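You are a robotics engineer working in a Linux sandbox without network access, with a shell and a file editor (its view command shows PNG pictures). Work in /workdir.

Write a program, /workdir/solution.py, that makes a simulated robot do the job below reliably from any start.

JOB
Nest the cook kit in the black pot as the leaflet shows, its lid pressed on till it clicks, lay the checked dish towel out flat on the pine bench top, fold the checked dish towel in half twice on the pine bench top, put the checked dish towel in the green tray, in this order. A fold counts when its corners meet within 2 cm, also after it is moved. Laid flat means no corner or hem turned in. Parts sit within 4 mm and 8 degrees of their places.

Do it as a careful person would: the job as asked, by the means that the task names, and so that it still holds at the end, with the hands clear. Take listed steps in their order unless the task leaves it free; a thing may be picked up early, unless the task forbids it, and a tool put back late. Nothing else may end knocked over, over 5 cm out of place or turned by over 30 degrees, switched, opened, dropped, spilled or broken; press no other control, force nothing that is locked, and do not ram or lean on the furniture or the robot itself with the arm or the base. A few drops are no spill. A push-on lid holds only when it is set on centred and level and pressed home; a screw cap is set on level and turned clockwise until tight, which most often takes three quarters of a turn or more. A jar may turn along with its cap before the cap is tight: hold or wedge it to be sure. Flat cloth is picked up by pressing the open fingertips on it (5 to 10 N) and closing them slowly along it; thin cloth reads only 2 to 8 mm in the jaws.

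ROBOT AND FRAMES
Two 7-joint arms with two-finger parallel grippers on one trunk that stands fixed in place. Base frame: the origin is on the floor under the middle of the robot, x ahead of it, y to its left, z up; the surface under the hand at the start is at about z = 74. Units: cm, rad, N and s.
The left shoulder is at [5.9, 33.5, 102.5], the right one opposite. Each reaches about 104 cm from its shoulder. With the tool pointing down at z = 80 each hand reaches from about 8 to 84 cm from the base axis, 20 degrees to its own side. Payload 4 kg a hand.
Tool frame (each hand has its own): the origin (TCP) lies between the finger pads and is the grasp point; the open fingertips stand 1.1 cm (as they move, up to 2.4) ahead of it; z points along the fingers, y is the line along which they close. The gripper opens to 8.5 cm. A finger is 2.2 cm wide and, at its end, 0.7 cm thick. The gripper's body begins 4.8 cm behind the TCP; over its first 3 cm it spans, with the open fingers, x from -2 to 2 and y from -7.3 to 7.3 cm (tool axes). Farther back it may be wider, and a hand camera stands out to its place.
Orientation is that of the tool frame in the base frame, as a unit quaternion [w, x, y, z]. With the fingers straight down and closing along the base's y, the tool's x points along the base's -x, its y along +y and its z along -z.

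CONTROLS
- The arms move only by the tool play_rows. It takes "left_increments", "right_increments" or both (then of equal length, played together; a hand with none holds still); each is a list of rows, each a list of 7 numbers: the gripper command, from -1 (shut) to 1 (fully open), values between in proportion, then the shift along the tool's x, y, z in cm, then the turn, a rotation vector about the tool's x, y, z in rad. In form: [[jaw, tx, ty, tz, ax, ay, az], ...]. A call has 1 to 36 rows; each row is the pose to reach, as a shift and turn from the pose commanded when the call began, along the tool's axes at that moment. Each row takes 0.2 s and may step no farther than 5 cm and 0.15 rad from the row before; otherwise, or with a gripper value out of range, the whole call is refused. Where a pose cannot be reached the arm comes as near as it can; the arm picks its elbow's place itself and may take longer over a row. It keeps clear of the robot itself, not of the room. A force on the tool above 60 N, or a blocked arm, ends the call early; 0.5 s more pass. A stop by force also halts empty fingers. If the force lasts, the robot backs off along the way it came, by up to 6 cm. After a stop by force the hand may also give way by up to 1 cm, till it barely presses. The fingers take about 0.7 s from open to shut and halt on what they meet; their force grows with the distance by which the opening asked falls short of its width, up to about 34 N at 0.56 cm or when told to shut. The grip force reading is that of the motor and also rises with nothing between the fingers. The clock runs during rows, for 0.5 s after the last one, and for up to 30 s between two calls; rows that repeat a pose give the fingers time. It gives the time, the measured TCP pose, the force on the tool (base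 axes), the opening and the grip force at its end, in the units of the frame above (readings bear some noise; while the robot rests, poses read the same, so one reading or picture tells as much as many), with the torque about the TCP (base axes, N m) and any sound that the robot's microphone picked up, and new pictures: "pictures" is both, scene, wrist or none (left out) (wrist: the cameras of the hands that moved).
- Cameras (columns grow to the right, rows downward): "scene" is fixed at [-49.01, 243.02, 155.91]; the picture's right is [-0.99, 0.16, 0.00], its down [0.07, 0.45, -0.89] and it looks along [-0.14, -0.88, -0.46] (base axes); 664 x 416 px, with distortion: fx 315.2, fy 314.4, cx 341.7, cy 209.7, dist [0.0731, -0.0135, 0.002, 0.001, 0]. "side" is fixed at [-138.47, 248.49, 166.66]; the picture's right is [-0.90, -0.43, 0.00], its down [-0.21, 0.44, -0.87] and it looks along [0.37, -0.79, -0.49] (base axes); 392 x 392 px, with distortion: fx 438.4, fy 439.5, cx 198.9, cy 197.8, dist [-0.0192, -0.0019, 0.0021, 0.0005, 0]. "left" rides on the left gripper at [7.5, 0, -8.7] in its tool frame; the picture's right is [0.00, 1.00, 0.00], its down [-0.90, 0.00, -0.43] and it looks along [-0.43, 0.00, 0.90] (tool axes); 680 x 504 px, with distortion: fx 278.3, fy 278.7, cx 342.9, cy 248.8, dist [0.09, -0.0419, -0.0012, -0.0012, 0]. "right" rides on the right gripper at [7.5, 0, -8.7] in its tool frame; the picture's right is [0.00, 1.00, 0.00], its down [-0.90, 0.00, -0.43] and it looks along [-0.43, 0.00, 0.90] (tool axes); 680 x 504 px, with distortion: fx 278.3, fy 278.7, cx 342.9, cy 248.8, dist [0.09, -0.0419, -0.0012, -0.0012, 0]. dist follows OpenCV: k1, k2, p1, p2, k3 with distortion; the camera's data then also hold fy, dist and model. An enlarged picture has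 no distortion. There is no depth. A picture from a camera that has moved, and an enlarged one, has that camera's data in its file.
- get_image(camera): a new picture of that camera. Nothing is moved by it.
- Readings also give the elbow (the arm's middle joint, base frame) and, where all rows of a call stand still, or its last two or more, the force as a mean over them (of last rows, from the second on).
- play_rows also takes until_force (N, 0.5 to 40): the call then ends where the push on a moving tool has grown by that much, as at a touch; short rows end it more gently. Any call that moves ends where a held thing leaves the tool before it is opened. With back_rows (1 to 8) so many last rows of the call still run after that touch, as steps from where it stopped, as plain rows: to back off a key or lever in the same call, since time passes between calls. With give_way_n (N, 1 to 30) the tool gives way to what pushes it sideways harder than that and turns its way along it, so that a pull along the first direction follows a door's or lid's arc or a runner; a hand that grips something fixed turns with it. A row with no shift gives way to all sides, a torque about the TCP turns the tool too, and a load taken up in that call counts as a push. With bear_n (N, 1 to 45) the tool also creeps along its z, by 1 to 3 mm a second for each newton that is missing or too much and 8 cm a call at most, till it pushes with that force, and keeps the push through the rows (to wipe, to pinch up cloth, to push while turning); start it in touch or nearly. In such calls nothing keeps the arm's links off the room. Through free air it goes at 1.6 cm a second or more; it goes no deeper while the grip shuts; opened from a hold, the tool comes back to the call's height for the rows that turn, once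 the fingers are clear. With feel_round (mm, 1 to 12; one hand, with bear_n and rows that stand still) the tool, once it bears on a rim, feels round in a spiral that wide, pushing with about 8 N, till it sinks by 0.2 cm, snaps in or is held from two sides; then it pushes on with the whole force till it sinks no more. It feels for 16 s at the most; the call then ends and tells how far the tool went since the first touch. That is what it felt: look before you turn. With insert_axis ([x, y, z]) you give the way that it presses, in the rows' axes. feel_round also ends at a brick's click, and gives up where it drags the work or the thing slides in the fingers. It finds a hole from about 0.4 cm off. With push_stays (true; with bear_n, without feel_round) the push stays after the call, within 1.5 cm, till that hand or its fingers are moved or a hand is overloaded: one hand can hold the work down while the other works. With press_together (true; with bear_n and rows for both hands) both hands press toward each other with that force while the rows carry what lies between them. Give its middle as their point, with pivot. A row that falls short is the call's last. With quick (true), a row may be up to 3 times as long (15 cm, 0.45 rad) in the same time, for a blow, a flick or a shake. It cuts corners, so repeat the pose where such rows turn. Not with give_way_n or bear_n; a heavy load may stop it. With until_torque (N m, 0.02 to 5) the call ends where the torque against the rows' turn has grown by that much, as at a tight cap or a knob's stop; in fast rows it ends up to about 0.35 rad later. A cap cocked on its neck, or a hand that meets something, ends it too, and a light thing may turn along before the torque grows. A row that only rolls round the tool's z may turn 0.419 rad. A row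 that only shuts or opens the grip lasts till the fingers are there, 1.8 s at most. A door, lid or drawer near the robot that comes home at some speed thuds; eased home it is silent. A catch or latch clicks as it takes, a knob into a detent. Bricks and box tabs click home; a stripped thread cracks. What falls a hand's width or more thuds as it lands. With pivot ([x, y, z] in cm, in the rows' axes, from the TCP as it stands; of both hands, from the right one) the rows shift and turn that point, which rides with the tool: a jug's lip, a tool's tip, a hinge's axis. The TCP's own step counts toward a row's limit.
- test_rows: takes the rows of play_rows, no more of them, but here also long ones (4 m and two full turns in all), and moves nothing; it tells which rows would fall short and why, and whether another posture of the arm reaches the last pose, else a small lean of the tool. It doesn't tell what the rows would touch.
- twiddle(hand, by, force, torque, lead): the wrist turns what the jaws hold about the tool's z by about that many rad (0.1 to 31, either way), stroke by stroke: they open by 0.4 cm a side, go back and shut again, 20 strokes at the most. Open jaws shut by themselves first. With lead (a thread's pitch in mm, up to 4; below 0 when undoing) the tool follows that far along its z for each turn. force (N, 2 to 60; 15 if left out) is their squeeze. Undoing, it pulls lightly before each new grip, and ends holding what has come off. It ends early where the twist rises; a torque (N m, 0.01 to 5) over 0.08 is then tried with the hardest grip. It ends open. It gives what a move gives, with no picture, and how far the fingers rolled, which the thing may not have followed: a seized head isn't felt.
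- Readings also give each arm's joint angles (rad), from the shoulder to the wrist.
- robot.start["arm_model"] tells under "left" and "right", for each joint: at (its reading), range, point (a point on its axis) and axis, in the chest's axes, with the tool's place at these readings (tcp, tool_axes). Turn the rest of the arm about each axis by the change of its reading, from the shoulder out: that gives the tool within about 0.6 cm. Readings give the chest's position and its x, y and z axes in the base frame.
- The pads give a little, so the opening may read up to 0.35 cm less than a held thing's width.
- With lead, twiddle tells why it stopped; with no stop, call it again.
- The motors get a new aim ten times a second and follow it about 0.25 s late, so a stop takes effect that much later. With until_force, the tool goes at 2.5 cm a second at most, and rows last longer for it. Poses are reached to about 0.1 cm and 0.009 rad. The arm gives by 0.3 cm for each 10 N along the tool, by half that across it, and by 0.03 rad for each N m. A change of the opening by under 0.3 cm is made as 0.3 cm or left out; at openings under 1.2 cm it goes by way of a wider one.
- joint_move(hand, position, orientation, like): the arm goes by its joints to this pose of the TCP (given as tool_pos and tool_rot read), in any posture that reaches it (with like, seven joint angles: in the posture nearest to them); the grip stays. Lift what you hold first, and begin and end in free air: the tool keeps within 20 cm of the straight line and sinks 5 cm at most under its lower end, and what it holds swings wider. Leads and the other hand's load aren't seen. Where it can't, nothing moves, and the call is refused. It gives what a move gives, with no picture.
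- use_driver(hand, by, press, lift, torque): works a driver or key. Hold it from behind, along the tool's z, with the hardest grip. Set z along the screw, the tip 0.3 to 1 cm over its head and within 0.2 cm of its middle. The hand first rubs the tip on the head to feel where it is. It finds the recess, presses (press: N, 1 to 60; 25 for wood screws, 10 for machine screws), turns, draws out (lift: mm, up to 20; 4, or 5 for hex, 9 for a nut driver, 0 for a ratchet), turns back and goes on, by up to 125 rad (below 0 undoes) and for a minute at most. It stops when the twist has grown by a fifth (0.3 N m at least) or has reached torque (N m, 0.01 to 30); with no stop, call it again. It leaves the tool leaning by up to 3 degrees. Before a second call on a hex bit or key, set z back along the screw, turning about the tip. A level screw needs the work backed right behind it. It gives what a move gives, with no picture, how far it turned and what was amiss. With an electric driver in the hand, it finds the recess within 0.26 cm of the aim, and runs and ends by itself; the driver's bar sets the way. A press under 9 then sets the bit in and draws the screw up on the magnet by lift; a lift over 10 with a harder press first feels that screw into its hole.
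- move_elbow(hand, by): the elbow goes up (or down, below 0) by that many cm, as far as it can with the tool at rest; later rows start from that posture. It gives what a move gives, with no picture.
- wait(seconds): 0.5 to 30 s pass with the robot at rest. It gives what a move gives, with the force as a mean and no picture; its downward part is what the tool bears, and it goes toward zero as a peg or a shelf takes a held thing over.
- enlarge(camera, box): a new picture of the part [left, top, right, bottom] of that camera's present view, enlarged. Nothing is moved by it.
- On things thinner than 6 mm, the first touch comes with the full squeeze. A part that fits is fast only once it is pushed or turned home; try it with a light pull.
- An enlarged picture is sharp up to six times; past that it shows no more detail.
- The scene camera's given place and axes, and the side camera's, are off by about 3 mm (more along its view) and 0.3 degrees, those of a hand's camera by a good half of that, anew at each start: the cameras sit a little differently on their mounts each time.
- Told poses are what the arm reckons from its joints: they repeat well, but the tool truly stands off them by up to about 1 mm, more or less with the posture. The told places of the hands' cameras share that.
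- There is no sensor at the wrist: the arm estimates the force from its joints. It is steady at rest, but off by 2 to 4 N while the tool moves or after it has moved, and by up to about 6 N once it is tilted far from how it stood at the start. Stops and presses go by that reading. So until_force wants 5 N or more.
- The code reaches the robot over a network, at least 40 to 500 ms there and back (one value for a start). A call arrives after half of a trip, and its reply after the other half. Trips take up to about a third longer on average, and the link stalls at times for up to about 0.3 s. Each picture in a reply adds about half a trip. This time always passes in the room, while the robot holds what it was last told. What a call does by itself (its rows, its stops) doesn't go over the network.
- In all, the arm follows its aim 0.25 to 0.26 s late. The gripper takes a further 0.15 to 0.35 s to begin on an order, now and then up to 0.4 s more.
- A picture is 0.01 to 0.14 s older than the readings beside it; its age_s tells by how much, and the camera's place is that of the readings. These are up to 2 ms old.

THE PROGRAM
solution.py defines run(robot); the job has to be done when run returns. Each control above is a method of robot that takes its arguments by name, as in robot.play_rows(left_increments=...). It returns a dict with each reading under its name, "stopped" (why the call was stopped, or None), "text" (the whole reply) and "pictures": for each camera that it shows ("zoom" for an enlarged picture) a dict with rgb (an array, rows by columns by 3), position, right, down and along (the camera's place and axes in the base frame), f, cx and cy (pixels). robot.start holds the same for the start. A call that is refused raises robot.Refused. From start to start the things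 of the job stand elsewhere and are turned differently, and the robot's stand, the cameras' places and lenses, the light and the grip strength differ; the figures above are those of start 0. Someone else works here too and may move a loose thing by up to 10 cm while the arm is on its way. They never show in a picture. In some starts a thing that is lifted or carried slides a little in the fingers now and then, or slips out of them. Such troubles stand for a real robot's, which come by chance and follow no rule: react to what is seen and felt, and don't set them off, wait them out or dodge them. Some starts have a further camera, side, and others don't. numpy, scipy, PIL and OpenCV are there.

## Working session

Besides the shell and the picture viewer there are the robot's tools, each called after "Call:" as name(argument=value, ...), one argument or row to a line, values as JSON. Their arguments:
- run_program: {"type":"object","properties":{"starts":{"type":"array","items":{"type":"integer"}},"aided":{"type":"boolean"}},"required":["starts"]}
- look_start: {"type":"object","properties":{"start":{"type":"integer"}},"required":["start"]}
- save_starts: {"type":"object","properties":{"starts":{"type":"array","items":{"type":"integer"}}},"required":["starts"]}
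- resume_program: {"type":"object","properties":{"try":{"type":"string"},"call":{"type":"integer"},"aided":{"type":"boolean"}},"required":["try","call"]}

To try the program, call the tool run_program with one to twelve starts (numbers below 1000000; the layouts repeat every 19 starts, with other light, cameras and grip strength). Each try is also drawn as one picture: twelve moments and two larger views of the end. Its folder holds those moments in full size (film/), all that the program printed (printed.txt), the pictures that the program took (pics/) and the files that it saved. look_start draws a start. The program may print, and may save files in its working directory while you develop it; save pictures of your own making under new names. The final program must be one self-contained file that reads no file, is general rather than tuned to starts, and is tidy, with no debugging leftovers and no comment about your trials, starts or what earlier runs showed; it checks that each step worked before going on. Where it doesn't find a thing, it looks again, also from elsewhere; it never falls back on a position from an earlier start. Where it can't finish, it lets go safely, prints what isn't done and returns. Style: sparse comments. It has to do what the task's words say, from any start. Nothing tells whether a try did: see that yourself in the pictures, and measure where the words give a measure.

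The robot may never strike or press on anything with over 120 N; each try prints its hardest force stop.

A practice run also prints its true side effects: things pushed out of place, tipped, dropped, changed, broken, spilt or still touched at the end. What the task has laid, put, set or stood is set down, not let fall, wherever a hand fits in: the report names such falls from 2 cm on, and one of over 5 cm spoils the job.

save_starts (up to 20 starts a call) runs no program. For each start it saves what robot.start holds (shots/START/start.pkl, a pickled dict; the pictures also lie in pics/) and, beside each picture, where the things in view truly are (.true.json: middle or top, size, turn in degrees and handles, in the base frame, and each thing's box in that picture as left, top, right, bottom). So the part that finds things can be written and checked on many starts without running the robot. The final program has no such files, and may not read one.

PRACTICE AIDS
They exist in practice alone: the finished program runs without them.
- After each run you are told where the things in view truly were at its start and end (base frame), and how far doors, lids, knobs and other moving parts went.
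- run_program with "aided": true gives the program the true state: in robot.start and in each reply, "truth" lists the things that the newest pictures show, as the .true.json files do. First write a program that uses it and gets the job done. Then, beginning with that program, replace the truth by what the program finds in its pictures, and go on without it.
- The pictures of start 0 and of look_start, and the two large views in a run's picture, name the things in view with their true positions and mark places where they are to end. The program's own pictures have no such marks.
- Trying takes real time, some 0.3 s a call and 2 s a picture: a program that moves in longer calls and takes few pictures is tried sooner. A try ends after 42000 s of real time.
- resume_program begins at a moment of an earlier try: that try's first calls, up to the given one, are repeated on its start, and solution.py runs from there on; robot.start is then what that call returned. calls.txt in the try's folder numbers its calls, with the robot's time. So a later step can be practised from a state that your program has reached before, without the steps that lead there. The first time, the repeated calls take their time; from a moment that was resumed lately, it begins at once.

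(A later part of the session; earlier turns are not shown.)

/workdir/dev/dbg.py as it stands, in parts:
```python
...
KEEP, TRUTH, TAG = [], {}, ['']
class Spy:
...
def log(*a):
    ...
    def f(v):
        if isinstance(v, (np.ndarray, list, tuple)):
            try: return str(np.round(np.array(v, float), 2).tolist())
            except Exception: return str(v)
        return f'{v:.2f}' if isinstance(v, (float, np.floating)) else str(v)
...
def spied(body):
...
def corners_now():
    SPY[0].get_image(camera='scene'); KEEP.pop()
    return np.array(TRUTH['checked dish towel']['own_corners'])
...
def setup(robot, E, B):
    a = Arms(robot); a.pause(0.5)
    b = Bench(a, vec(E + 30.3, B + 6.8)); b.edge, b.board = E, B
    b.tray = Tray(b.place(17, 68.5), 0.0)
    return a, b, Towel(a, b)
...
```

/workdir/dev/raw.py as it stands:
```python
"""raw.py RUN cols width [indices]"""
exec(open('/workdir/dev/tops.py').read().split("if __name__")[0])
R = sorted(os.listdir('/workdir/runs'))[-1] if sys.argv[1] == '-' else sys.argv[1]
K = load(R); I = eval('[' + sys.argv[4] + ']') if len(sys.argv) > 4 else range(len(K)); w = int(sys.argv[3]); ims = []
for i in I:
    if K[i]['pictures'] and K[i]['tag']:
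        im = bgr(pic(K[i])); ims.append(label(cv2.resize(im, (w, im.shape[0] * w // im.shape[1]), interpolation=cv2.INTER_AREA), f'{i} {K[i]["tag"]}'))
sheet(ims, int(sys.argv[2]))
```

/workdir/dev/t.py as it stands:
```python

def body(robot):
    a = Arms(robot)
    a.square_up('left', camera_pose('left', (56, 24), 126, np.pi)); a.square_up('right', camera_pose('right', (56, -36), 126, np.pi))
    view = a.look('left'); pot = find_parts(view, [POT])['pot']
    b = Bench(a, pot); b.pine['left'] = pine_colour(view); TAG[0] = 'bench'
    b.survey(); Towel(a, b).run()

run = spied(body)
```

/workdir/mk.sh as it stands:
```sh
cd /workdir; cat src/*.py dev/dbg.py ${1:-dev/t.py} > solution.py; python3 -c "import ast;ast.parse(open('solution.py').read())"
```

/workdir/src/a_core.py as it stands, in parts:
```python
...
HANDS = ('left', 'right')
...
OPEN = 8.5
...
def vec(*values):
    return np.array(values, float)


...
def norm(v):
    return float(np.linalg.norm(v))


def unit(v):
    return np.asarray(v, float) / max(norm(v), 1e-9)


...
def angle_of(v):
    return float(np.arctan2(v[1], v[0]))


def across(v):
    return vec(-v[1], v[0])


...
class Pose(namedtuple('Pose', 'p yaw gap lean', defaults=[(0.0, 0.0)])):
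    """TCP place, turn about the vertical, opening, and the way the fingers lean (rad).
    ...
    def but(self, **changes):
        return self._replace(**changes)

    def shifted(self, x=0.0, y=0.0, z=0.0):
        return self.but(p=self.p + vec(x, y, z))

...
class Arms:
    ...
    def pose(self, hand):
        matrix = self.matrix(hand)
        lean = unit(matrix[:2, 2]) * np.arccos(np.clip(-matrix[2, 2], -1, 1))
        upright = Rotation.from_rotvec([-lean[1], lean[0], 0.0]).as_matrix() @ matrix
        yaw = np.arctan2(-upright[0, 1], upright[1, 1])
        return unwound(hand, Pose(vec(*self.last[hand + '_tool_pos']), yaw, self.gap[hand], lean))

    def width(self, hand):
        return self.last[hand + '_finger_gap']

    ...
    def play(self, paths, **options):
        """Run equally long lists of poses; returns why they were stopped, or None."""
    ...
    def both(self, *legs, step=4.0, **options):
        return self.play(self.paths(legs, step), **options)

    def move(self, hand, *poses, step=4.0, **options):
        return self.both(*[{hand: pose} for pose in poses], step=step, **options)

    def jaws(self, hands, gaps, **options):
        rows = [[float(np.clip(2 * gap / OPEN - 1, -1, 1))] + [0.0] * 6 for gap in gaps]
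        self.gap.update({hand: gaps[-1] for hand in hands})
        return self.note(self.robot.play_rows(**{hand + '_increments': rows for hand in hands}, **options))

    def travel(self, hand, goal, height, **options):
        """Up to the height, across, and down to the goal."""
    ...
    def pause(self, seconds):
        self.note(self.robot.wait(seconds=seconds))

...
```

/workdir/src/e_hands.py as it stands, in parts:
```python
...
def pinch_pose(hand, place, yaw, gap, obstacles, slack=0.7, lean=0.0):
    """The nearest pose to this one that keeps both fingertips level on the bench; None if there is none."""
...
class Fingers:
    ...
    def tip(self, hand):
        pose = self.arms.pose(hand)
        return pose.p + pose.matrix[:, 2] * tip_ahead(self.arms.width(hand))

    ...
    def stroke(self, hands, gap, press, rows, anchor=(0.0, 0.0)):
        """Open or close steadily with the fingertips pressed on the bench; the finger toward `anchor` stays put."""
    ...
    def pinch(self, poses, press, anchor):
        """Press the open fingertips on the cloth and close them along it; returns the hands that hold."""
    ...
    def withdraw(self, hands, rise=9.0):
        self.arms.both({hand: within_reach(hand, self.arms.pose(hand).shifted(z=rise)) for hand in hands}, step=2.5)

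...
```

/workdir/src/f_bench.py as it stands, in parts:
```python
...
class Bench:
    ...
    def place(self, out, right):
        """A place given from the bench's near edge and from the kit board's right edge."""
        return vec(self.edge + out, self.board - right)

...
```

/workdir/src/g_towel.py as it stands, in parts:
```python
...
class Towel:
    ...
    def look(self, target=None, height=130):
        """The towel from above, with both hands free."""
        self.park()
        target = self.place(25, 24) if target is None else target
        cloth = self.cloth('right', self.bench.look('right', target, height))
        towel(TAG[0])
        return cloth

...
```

```bash
cd /workdir && cat > dev/t_e4.py <<'E'

def show(tag):
    C = corners_now(); log('RESULT', tag, np.round(C - vec(0, 0, 74), 1), 'top', TRUTH['checked dish towel']['top_z'] - 74); return C

def body(robot):
    a, b, t = setup(robot, 21.75, 2.0); t.layers = 2; f = t.fingers; TAG[0] = 'x'
    a.travel('right', Pose(vec(50, -42, 95), np.pi, OPEN), 95); a.travel('left', Pose(vec(35, -8, 95), 0.3, OPEN), 95)
    C0 = corners_now()[:, :2]; v = unit(C0[2] + C0[1] - C0[3] - C0[0]); u = -across(v)
    L, R = (C0[1] + C0[2]) / 2, (C0[0] + C0[3]) / 2
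    gap = 5.9; start = L - v * 3.75; way = -v
    poses = {'left': pinch_pose('left', start + 2.0 * u, angle_of(u), gap, [], 0.0, 0.05), 'right': pinch_pose('right', start + 19.0 * u, angle_of(u) + np.pi, gap, [], 0.0, 0.05)}
    a.both({'right': poses['right'].shifted(y=-14, z=12), 'left': poses['left'].shifted(z=12)})
    a.both({h: p.shifted(z=8) for h, p in poses.items()})
    f.pinch(poses, 8, way); show('pinched')
    base = {h: a.pose(h) for h in HANDS}; s0 = (f.tip('left')[:2] - L) @ way
    def to(s, z): return {h: p.shifted(*(way * (s - s0)), z - 0.4) for h, p in base.items()}
    a.both(to(8, 5), to(13, 9), to(19, 10), to(25, 7), to(28.5, 3), to(29.2, 1.2), step=1.2)
    show('over'); [a.look(h) for h in HANDS]
    a.play({h: [a.pose(h).shifted(*(-way * g / 2)).but(gap=g) for g in np.linspace(1, 8, 8)] for h in HANDS}); a.pause(1.5)
    show('open'); [a.look(h) for h in HANDS]
    a.both({h: a.pose(h).shifted(*(way * 6), 1.0) for h in HANDS}, step=0.7); a.pause(1)
    show('swept'); [a.look(h) for h in HANDS]
    f.withdraw(HANDS); a.move('left', a.pose('left').shifted(y=25)); t.look(b.place(18, 30), 112); show('end')

run = spied(body)
E
sh mk.sh dev/t_e4.py
```

```text
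(no output)
```

Call:
resume_program(
  try="038_start101",
  call=109,
  aided=true,
)

```text
start 101: the program ran to its end; ended at 341 s after 34 calls; force stops 0; side effects: camp tray was pushed out of place; picture: runs/049_start101/film.png
truly, at the start (base frame, cm): windscreen ring middle [52.2, 21.5, 77.7], turned -166.0 degrees; brass dish middle [29.2, 27.1, 75.9], turned 143.0 degrees; purple can stove middle [41.5, 24.5, 77.2], turned -90.0 degrees; orange flame cover middle [41.3, 7.5, 76.7], turned -90.0 degrees; white fuel measure middle [40.5, 16.2, 75.7], turned -90.0 degrees; billy lid middle [31.3, 10.0, 76.3], turned -90.0 degrees; checked dish towel middle [52.2, -15.7, 76.6], its own corners [[53.8, -29.5, 74.1], [48.5, -17.6, 74.1], [58.5, -6.3, 74.1], [48.2, -20.0, 77.8]], 16% lying open; pine bench top top [61.5, -20.5, 74.0], turned 90.0 degrees; camp tray top [43.7, -54.5, 74.4], turned -82.0 degrees; black billy pot middle [52.3, 8.8, 78.8], turned -90.0 degrees; cook kit board middle [42.5, 16.0, 75.0], turned -90.0 degrees
truly, at the end (base frame, cm): windscreen ring middle [52.2, 21.5, 77.7], turned -166.0 degrees; brass dish middle [29.2, 27.1, 75.9], turned 143.0 degrees; purple can stove middle [41.5, 24.5, 77.2], turned -90.0 degrees; orange flame cover middle [41.3, 7.5, 76.7], turned -90.0 degrees; white fuel measure middle [40.5, 16.2, 75.7], turned -90.0 degrees; billy lid middle [31.3, 10.0, 76.3], turned -90.0 degrees; checked dish towel middle [39.6, -30.5, 74.6], its own corners [[29.5, -39.5, 74.1], [29.5, -33.1, 74.9], [28.6, -34.0, 75.3], [29.5, -38.5, 74.3]], 26% lying open; pine bench top top [61.5, -20.5, 74.0], turned 90.0 degrees; camp tray top [39.0, -66.6, 74.4], turned -90.0 degrees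; cook kit board middle [42.5, 16.0, 75.0], turned -90.0 degrees; black billy pot middle [52.3, 8.8, 78.8], turned -90.0 degrees
```

```bash
cd /workdir && cut -d']' -f2- runs/049_start101/log.txt | cut -c1-170 | head -40; python3 dev/raw.py - 4 340
```

```text
   pinched l 0.40/28 r 0.40/28
 RESULT pinched [[29.5, -39.5, 0.1], [29.5, -9.3, 0.0], [29.3, -10.3, 0.1], [29.5, -38.6, 0.3]] top 2.50
 RESULT over [[29.5, -39.5, 0.1], [29.5, -32.3, 0.5], [29.2, -33.2, 1.2], [29.5, -38.6, 0.3]] top 3.30
 RESULT open [[29.5, -39.5, 0.1], [29.6, -32.1, 0.8], [29.3, -30.8, 1.2], [29.5, -38.5, 0.3]] top 3.70
 RESULT swept [[29.5, -39.5, 0.1], [29.5, -33.1, 0.9], [28.6, -34.0, 1.3], [29.5, -38.5, 0.3]] top 3.70
 x towel 30,-40,0.1 30,-33,0.9 29,-34,1.3 30,-38,0.3 0.26 top 3.7 sides 1.0 6.4 1.3 4.7
 RESULT end [[29.5, -39.5, 0.1], [29.5, -33.1, 0.9], [28.6, -34.0, 1.3], [29.5, -38.5, 0.3]] top 3.70
```

View /workdir/v/o.png

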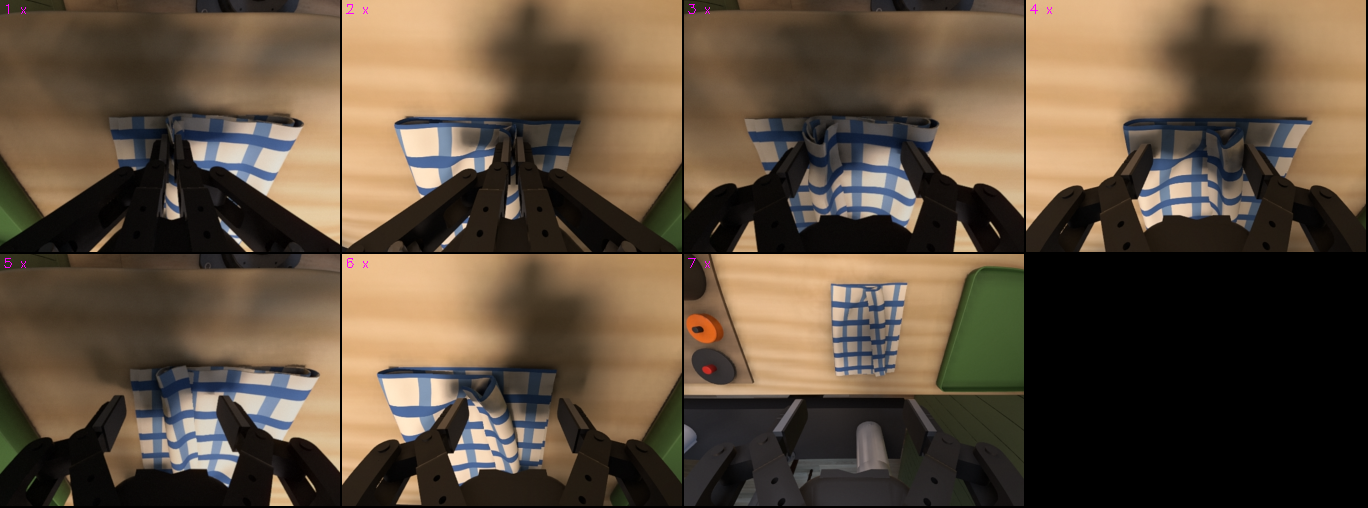

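```bash
cd /workdir && cat > dev/t_e5.py <<'E'

def body(robot):
    a, b, t = setup(robot, 21.75, 2.0); t.layers = 2; f = t.fingers; h = 'left'
    a.travel('right', Pose(vec(50, -50, 105), np.pi, OPEN), 100); a.travel('left', Pose(vec(35, -8, 95), 0.3, OPEN), 95)
    for line, press, gap in ((6.48, 3, 4.0), (9.72, 8, 4.0), (6.48, 1.5, 4.0)):
        C0 = corners_now()[:, :2]; v = unit(C0[2] - C0[3]); u = -across(v)
        pose = pinch_pose(h, C0[2] - v * line + 2.0 * u, angle_of(u), gap, [], 0.0, 0.0)
        a.move(h, pose.shifted(z=6)); f.pinch({h: pose}, 9, (0, 0)); w = a.width(h)
        C1 = corners_now()[:, :2]
        a.jaws([h], [0.0] * 4, bear_n=press); f.stroke([h], 8.0, press, 10); C2 = corners_now()[:, :2]
        f.withdraw([h], 6); C3 = corners_now()[:, :2]
        log('RESULT', press, 'w', w, 'lengths outer/inner', *[(norm(C[2] - C[3]), norm(C[1] - C[0])) for C in (C0, C1, C2, C3)], 'left corner outer-inner', [(C[2] - C[1]) @ v for C in (C0, C1, C2, C3)])

run = spied(body)
E
sh mk.sh dev/t_e5.py
```

```text
(no output)
```

Call:
resume_program(
  try="038_start101",
  call=109,
  aided=true,
)

```text
start 101: the program ran to its end; ended at 374 s after 48 calls; force stops 0; side effects: camp tray was pushed out of place; picture: runs/050_start101/film.png
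truly, at the start (base frame, cm): windscreen ring middle [52.2, 21.5, 77.7], turned -166.0 degrees; brass dish middle [29.2, 27.1, 75.9], turned 143.0 degrees; purple can stove middle [41.5, 24.5, 77.2], turned -90.0 degrees; orange flame cover middle [41.3, 7.5, 76.7], turned -90.0 degrees; white fuel measure middle [40.5, 16.2, 75.7], turned -90.0 degrees; billy lid middle [31.3, 10.0, 76.3], turned -90.0 degrees; checked dish towel middle [52.2, -15.7, 76.6], its own corners [[53.8, -29.5, 74.1], [48.5, -17.6, 74.1], [58.5, -6.3, 74.1], [48.2, -20.0, 77.8]], 16% lying open; pine bench top top [61.5, -20.5, 74.0], turned 90.0 degrees; camp tray top [43.7, -54.5, 74.4], turned -82.0 degrees; black billy pot middle [52.3, 8.8, 78.8], turned -90.0 degrees; cook kit board middle [42.5, 16.0, 75.0], turned -90.0 degrees
truly, at the end (base frame, cm): windscreen ring middle [52.2, 21.5, 77.7], turned -166.0 degrees; brass dish middle [29.2, 27.1, 75.9], turned 143.0 degrees; purple can stove middle [41.5, 24.5, 77.2], turned -90.0 degrees; orange flame cover middle [41.3, 7.5, 76.7], turned -90.0 degrees; white fuel measure middle [40.5, 16.2, 75.7], turned -90.0 degrees; billy lid middle [31.3, 10.0, 76.3], turned -90.0 degrees; checked dish towel middle [38.2, -21.3, 74.3], its own corners [[27.5, -38.0, 74.1], [28.1, -4.9, 74.1], [26.7, -6.2, 74.5], [27.5, -37.0, 74.3]], 49% lying open; pine bench top top [61.5, -20.5, 74.0], turned 90.0 degrees; camp tray top [39.0, -66.6, 74.4], turned -90.0 degrees; black billy pot middle [52.3, 8.8, 78.8], turned -90.0 degrees; cook kit board middle [42.5, 16.0, 75.0], turned -90.0 degrees; green camp t-shirt middle [71.1, -56.0, 77.5], its own corners (two of the hem, then the upper outer ends) [[79.2, -56.4, 74.2], [71.6, -58.3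, 74.1], [69.5, -46.1, 74.1], [77.2, -63.3, 74.3]], the middle of its top edge [62.0, -50.7, 74.2], 17% lying open; green tray middle [39.0, -66.6, 75.5], turned -90.0 degrees; spacer sleeve middle [47.5, -4.5, 44.8], turned -90.0 degrees
```

```bash
cd /workdir && cut -d']' -f2- runs/050_start101/log.txt | grep -v pinched | cut -c1-200 | head -40
```

```text
 RESULT 3 w 0.24 lengths outer/inner [35.2, 35.6] [31.71, 32.61] [30.91, 32.1] [29.82, 32.3] left corner outer-inner [0.6, 0.1, -0.2, -1.5]
    !! stopped in row 3 (left hand): the held thing left the tool; the commanded pose is now the measured one
 RESULT 8 w 1.04 lengths outer/inner [29.82, 32.3] [27.3, 29.9] [30.1, 32.62] [30.3, 32.72] left corner outer-inner [-1.46, -1.57, -1.46, -1.36]
 RESULT 1.50 w 0.36 lengths outer/inner [30.3, 32.72] [27.82, 31.9] [30.81, 33.01] [30.81, 33.11] left corner outer-inner [-1.39, -3.09, -1.19, -1.29]
```

```bash
cd /workdir && wc -l src/*.py dev/*.py && cat src/a_core.py
```

```text
   289 src/a_core.py
   125 src/b_see.py
   352 src/c_kit.py
   156 src/d_cloth.py
   134 src/e_hands.py
   114 src/f_bench.py
   350 src/g_towel.py
   241 dev/a_core_old.py
    32 dev/base0.py
    91 dev/dbg.py
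    17 dev/keep.py
    13 dev/kitdata.py
     6 dev/lib.py
    64 dev/mock.py
    15 dev/mont.py
     7 dev/pics.py
     8 dev/raw.py
     7 dev/res.py
    30 dev/see.py
     9 dev/t.py
    19 dev/t_e1.py
    20 dev/t_e2.py
    36 dev/t_e3.py
    25 dev/t_e4.py
    14 dev/t_e5.py
    14 dev/t_f2.py
    30 dev/t_f3.py
    10 dev/t_kit.py
    21 dev/t_pinch.py
    24 dev/tops.py
     6 dev/truth.py
   159 dev/xlib.py
     7 dev/zooms.py
  2445 total
"""Nest the cook kit, then flatten the dish towel, fold it twice and lay it in the tray."""
from collections import namedtuple
from itertools import permutations

import cv2
import numpy as np
from scipy import ndimage, optimize
from scipy.spatial.transform import Rotation

BENCH = 74.0
HANDS = ('left', 'right')
SIDE = {'left': 1.0, 'right': -1.0}
SHOULDER = {hand: np.array([5.9, 33.5 * SIDE[hand], 102.5]) for hand in HANDS}
WRIST_LENGTH = 31.0
WRIST_RANGE = (25.4, 72.6)
CAMERA_OUT, CAMERA_BACK = 7.5, 8.7
OPEN = 8.5
DOWN = np.diag([-1.0, 1.0, -1.0])


class Failed(Exception):
    """A step cannot be finished."""


# ---------------------------------------------------------------- geometry

def vec(*values):
    return np.array(values, float)


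def at(xy, z):
    return vec(xy[0], xy[1], z)


def norm(v):
    return float(np.linalg.norm(v))


def unit(v):
    return np.asarray(v, float) / max(norm(v), 1e-9)


def heading(angle):
    return vec(np.cos(angle), np.sin(angle))


def angle_of(v):
    return float(np.arctan2(v[1], v[0]))


def across(v):
    return vec(-v[1], v[0])


def wrap(angle, near=0.0, period=2 * np.pi):
    return near + (angle - near + period / 2) % period - period / 2


def tip_ahead(gap):
    """How far the fingertips stand ahead of the TCP at this opening."""
    return np.sqrt(5.75 ** 2 - (gap / 2 - 0.57) ** 2) - 3.32


class Pose(namedtuple('Pose', 'p yaw gap lean', defaults=[(0.0, 0.0)])):
    """TCP place, turn about the vertical, opening, and the way the fingers lean (rad).

    At yaw 0 the fingers close along y and the camera stands out toward -x.
    """

    @property
    def matrix(self):
        tilt = Rotation.from_rotvec([self.lean[1], -self.lean[0], 0.0])
        return (tilt * Rotation.from_euler('z', self.yaw)).as_matrix() @ DOWN

    def but(self, **changes):
        return self._replace(**changes)

    def shifted(self, x=0.0, y=0.0, z=0.0):
        return self.but(p=self.p + vec(x, y, z))

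    def blend(self, other, t):
        return Pose(self.p + (other.p - self.p) * t, self.yaw + (other.yaw - self.yaw) * t, other.gap,
                    np.add(self.lean, np.subtract(other.lean, self.lean) * t))


def easy_yaw(hand, xy):
    """The yaw in the middle of the wrist's range: the camera points away from the shoulder."""
    return angle_of(np.subtract(xy[:2], SHOULDER[hand][:2])) + np.pi * SIDE[hand]


def unwound(hand, pose):
    return pose.but(yaw=wrap(pose.yaw, easy_yaw(hand, pose.p)))


def twist(hand, xy, yaw):
    return abs(wrap(yaw - easy_yaw(hand, xy)))


def wrist_distance(hand, pose):
    return norm(pose.p - pose.matrix[:, 2] * WRIST_LENGTH - SHOULDER[hand])


def within_reach(hand, pose, limit=0.9):
    """The pose with the least further lean that the arm can reach."""
    outward = unit((pose.p - SHOULDER[hand])[:2])
    way = outward if wrist_distance(hand, pose) > WRIST_RANGE[1] else -outward
    for lean in np.arange(0.0, limit, 0.02):
        leaned = pose.but(lean=np.add(pose.lean, way * lean))
        if WRIST_RANGE[0] <= wrist_distance(hand, leaned) <= WRIST_RANGE[1]:
            break
    return leaned


def camera_pose(hand, xy, height, yaw, gap=OPEN):
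    """The pose that puts the hand's camera at this place, looking down."""
    pose = Pose(at(xy, height), yaw, gap)
    for _ in range(3):
        pose = pose.but(p=at(xy, height) - pose.matrix @ vec(CAMERA_OUT, 0.0, -CAMERA_BACK))
        pose = within_reach(hand, pose.but(lean=(0.0, 0.0)))
    return pose


def aimed_pose(hand, target, height, yaw=np.pi):
    """The pose that has this place on the bench in the middle of the camera's free view."""
    xy = vec(*target[:2])
    for _ in range(8):
        pose = camera_pose(hand, xy, height, yaw)
        ray = pose.matrix @ vec(-0.155, 0.0, 1.0)
        xy += 0.5 * (target[:2] - xy - ray[:2] * (BENCH - height) / ray[2])
    return pose


# ---------------------------------------------------------------- pictures

class View:
    """A picture with its camera."""

    def __init__(self, picture, correction=(0.0, 0.0, 0.0)):
        self.rgb = np.asarray(picture['rgb'], np.float32)
        self.origin = np.asarray(picture['position'], float) + correction
        self.axes = np.array([picture['right'], picture['down'], picture['along']], float)
        self.focal = vec(picture['f'], picture.get('fy', picture['f']))
        self.centre = vec(picture['cx'], picture['cy'])
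        self.dist = np.asarray(picture.get('dist', np.zeros(5)), float)

    def project(self, points):
        local = (np.asarray(points, float) - self.origin) @ self.axes.T
        depth = np.maximum(local[..., 2], 1e-3)
        x, y = local[..., 0] / depth, local[..., 1] / depth
        r2 = x * x + y * y
        k1, k2, p1, p2, k3 = self.dist
        radial = 1 + r2 * (k1 + r2 * (k2 + r2 * k3))
        u = x * radial + 2 * p1 * x * y + p2 * (r2 + 2 * x * x)
        v = y * radial + p1 * (r2 + 2 * y * y) + 2 * p2 * x * y
        pixels = np.stack([u, v], -1) * self.focal + self.centre
        pixels[r2 > 2.2] = -1e4
        return pixels

    def sample(self, points):
        """Colours at a 2-D array of points, and which of them the picture holds."""
        pixels = self.project(points).astype(np.float32)
        height, width = self.rgb.shape[:2]
        seen = (pixels >= 1).all(-1) & (pixels[..., 0] < width - 2) & (pixels[..., 1] < height - 2)
        colours = cv2.remap(self.rgb, pixels[..., 0], pixels[..., 1], cv2.INTER_LINEAR,
                            borderMode=cv2.BORDER_REPLICATE)
        return colours, seen

    def past_fingers(self, points, gap=0.0):
        """Which of the points lie in the part of the picture that the fingers leave free."""
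        column, row = np.moveaxis((self.project(points) - self.centre) / self.focal, -1, 0)
        return (row < 0.13) | (row < 0.55) & (abs(column) < 0.04 * (gap - 0.8))


# ---------------------------------------------------------------- the arms

class Arms:
    def __init__(self, robot):
        self.robot = robot
        self.last = robot.start
        self.gap = {hand: OPEN for hand in HANDS}
        self.mount = {hand: np.zeros(3) for hand in HANDS}
        self.sounds = []

    def note(self, reply):
        self.last = reply
        self.sounds += [line for line in reply['text'].splitlines() if line.startswith('heard')]
        return reply['stopped']

    def matrix(self, hand):
        w, x, y, z = self.last[hand + '_tool_rot']
        return Rotation.from_quat([x, y, z, w]).as_matrix()

    def pose(self, hand):
        matrix = self.matrix(hand)
        lean = unit(matrix[:2, 2]) * np.arccos(np.clip(-matrix[2, 2], -1, 1))
        upright = Rotation.from_rotvec([-lean[1], lean[0], 0.0]).as_matrix() @ matrix
        yaw = np.arctan2(-upright[0, 1], upright[1, 1])
        return unwound(hand, Pose(vec(*self.last[hand + '_tool_pos']), yaw, self.gap[hand], lean))

    def width(self, hand):
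        return self.last[hand + '_finger_gap']

    def squeeze(self, hand):
        return self.last[hand + '_grip_force']

    def force(self, hand):
        return vec(*self.last[hand + '_force'])

    def rows(self, hand, poses):
        p, matrix = self.pose(hand).p, self.matrix(hand)
        return [[float(np.clip(2 * pose.gap / OPEN - 1, -1, 1)), *map(float, matrix.T @ (pose.p - p)),
                 *map(float, Rotation.from_matrix(matrix.T @ pose.matrix).as_rotvec())] for pose in poses]

    def paths(self, legs, step, turn_step=0.13):
        """Rows along straight legs, each a {hand: pose}."""
        here = {hand: self.pose(hand) for hand in legs[0]}
        paths = {hand: [] for hand in here}
        for leg in legs:
            leg = {hand: unwound(hand, goal) for hand, goal in leg.items()}
            count = 1
            for hand, goal in leg.items():
                turn = abs(goal.yaw - here[hand].yaw) + norm(np.subtract(goal.lean, here[hand].lean))
                count = max(count, int(np.ceil(max(norm(goal.p - here[hand].p) / step, turn / turn_step))))
            for hand, goal in leg.items():
                paths[hand] += [here[hand].blend(goal, (i + 1) / count) for i in range(count)]
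                here[hand] = goal
        return paths

    def play(self, paths, **options):
        """Run equally long lists of poses; returns why they were stopped, or None."""
        while any(paths.values()):
            paths = self.paths([{hand: path[i] for hand, path in paths.items()}
                                for i in range(len(next(iter(paths.values()))))], 4.9, 0.148)
            part = {hand: path[:21] for hand, path in paths.items()}
            paths = {hand: path[21:] for hand, path in paths.items()}
            stopped = self.note(self.robot.play_rows(
                **{hand + '_increments': self.rows(hand, path) for hand, path in part.items()}, **options))
            self.gap.update({hand: path[-1].gap for hand, path in part.items()})
            if stopped:
                return stopped
            if 'out of reach' in self.last['text'] and any(
                    norm(self.pose(hand).p - path[-1].p) > 1.5 for hand, path in part.items()):
                return 'out of reach'
        return None

    def both(self, *legs, step=4.0, **options):
        return self.play(self.paths(legs, step), **options)

    def move(self, hand, *poses, step=4.0, **options):
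        return self.both(*[{hand: pose} for pose in poses], step=step, **options)

    def jaws(self, hands, gaps, **options):
        rows = [[float(np.clip(2 * gap / OPEN - 1, -1, 1))] + [0.0] * 6 for gap in gaps]
        self.gap.update({hand: gaps[-1] for hand in hands})
        return self.note(self.robot.play_rows(**{hand + '_increments': rows for hand in hands}, **options))

    def travel(self, hand, goal, height, **options):
        """Up to the height, across, and down to the goal."""
        here = self.pose(hand)
        poses = [within_reach(hand, goal.but(p=at(goal.p, max(height, goal.p[2]))))]
        if here.p[2] < height - 0.5:
            poses.insert(0, within_reach(hand, here.but(p=at(here.p, height))))
        if goal.p[2] < height - 0.01:
            poses.append(within_reach(hand, goal))
        return self.move(hand, *poses, **options)

    def settle(self, hand, goal):
        """Take out what a move left over."""
        if norm(goal.p - self.pose(hand).p) > 0.07:
            self.move(hand, goal)

    def pause(self, seconds):
        self.note(self.robot.wait(seconds=seconds))

    def square_up(self, hand, pose):
        """Go to a pose in free air by the joints, with the elbow up and the wrist unwound."""
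        pose = unwound(hand, pose)
        easy = easy_yaw(hand, pose.p)
        like = [-SIDE[hand] * wrap(easy - np.pi), 0.4, 0.0, 1.5, 0.0, 1.3, SIDE[hand] * (easy - pose.yaw)]
        x, y, z, w = map(float, Rotation.from_matrix(pose.matrix).as_quat())
        self.note(self.robot.joint_move(hand=hand, position=pose.p.tolist(), orientation=[w, x, y, z],
                                        like=[float(angle) for angle in like]))

    def look(self, hand, box=None):
        if box is None:
            picture = self.robot.get_image(camera=hand)['pictures'][hand]
        else:
            picture = self.robot.enlarge(camera=hand, box=[int(v) for v in box])['pictures']['zoom']
        return View(picture, self.matrix(hand) @ self.mount[hand])
```

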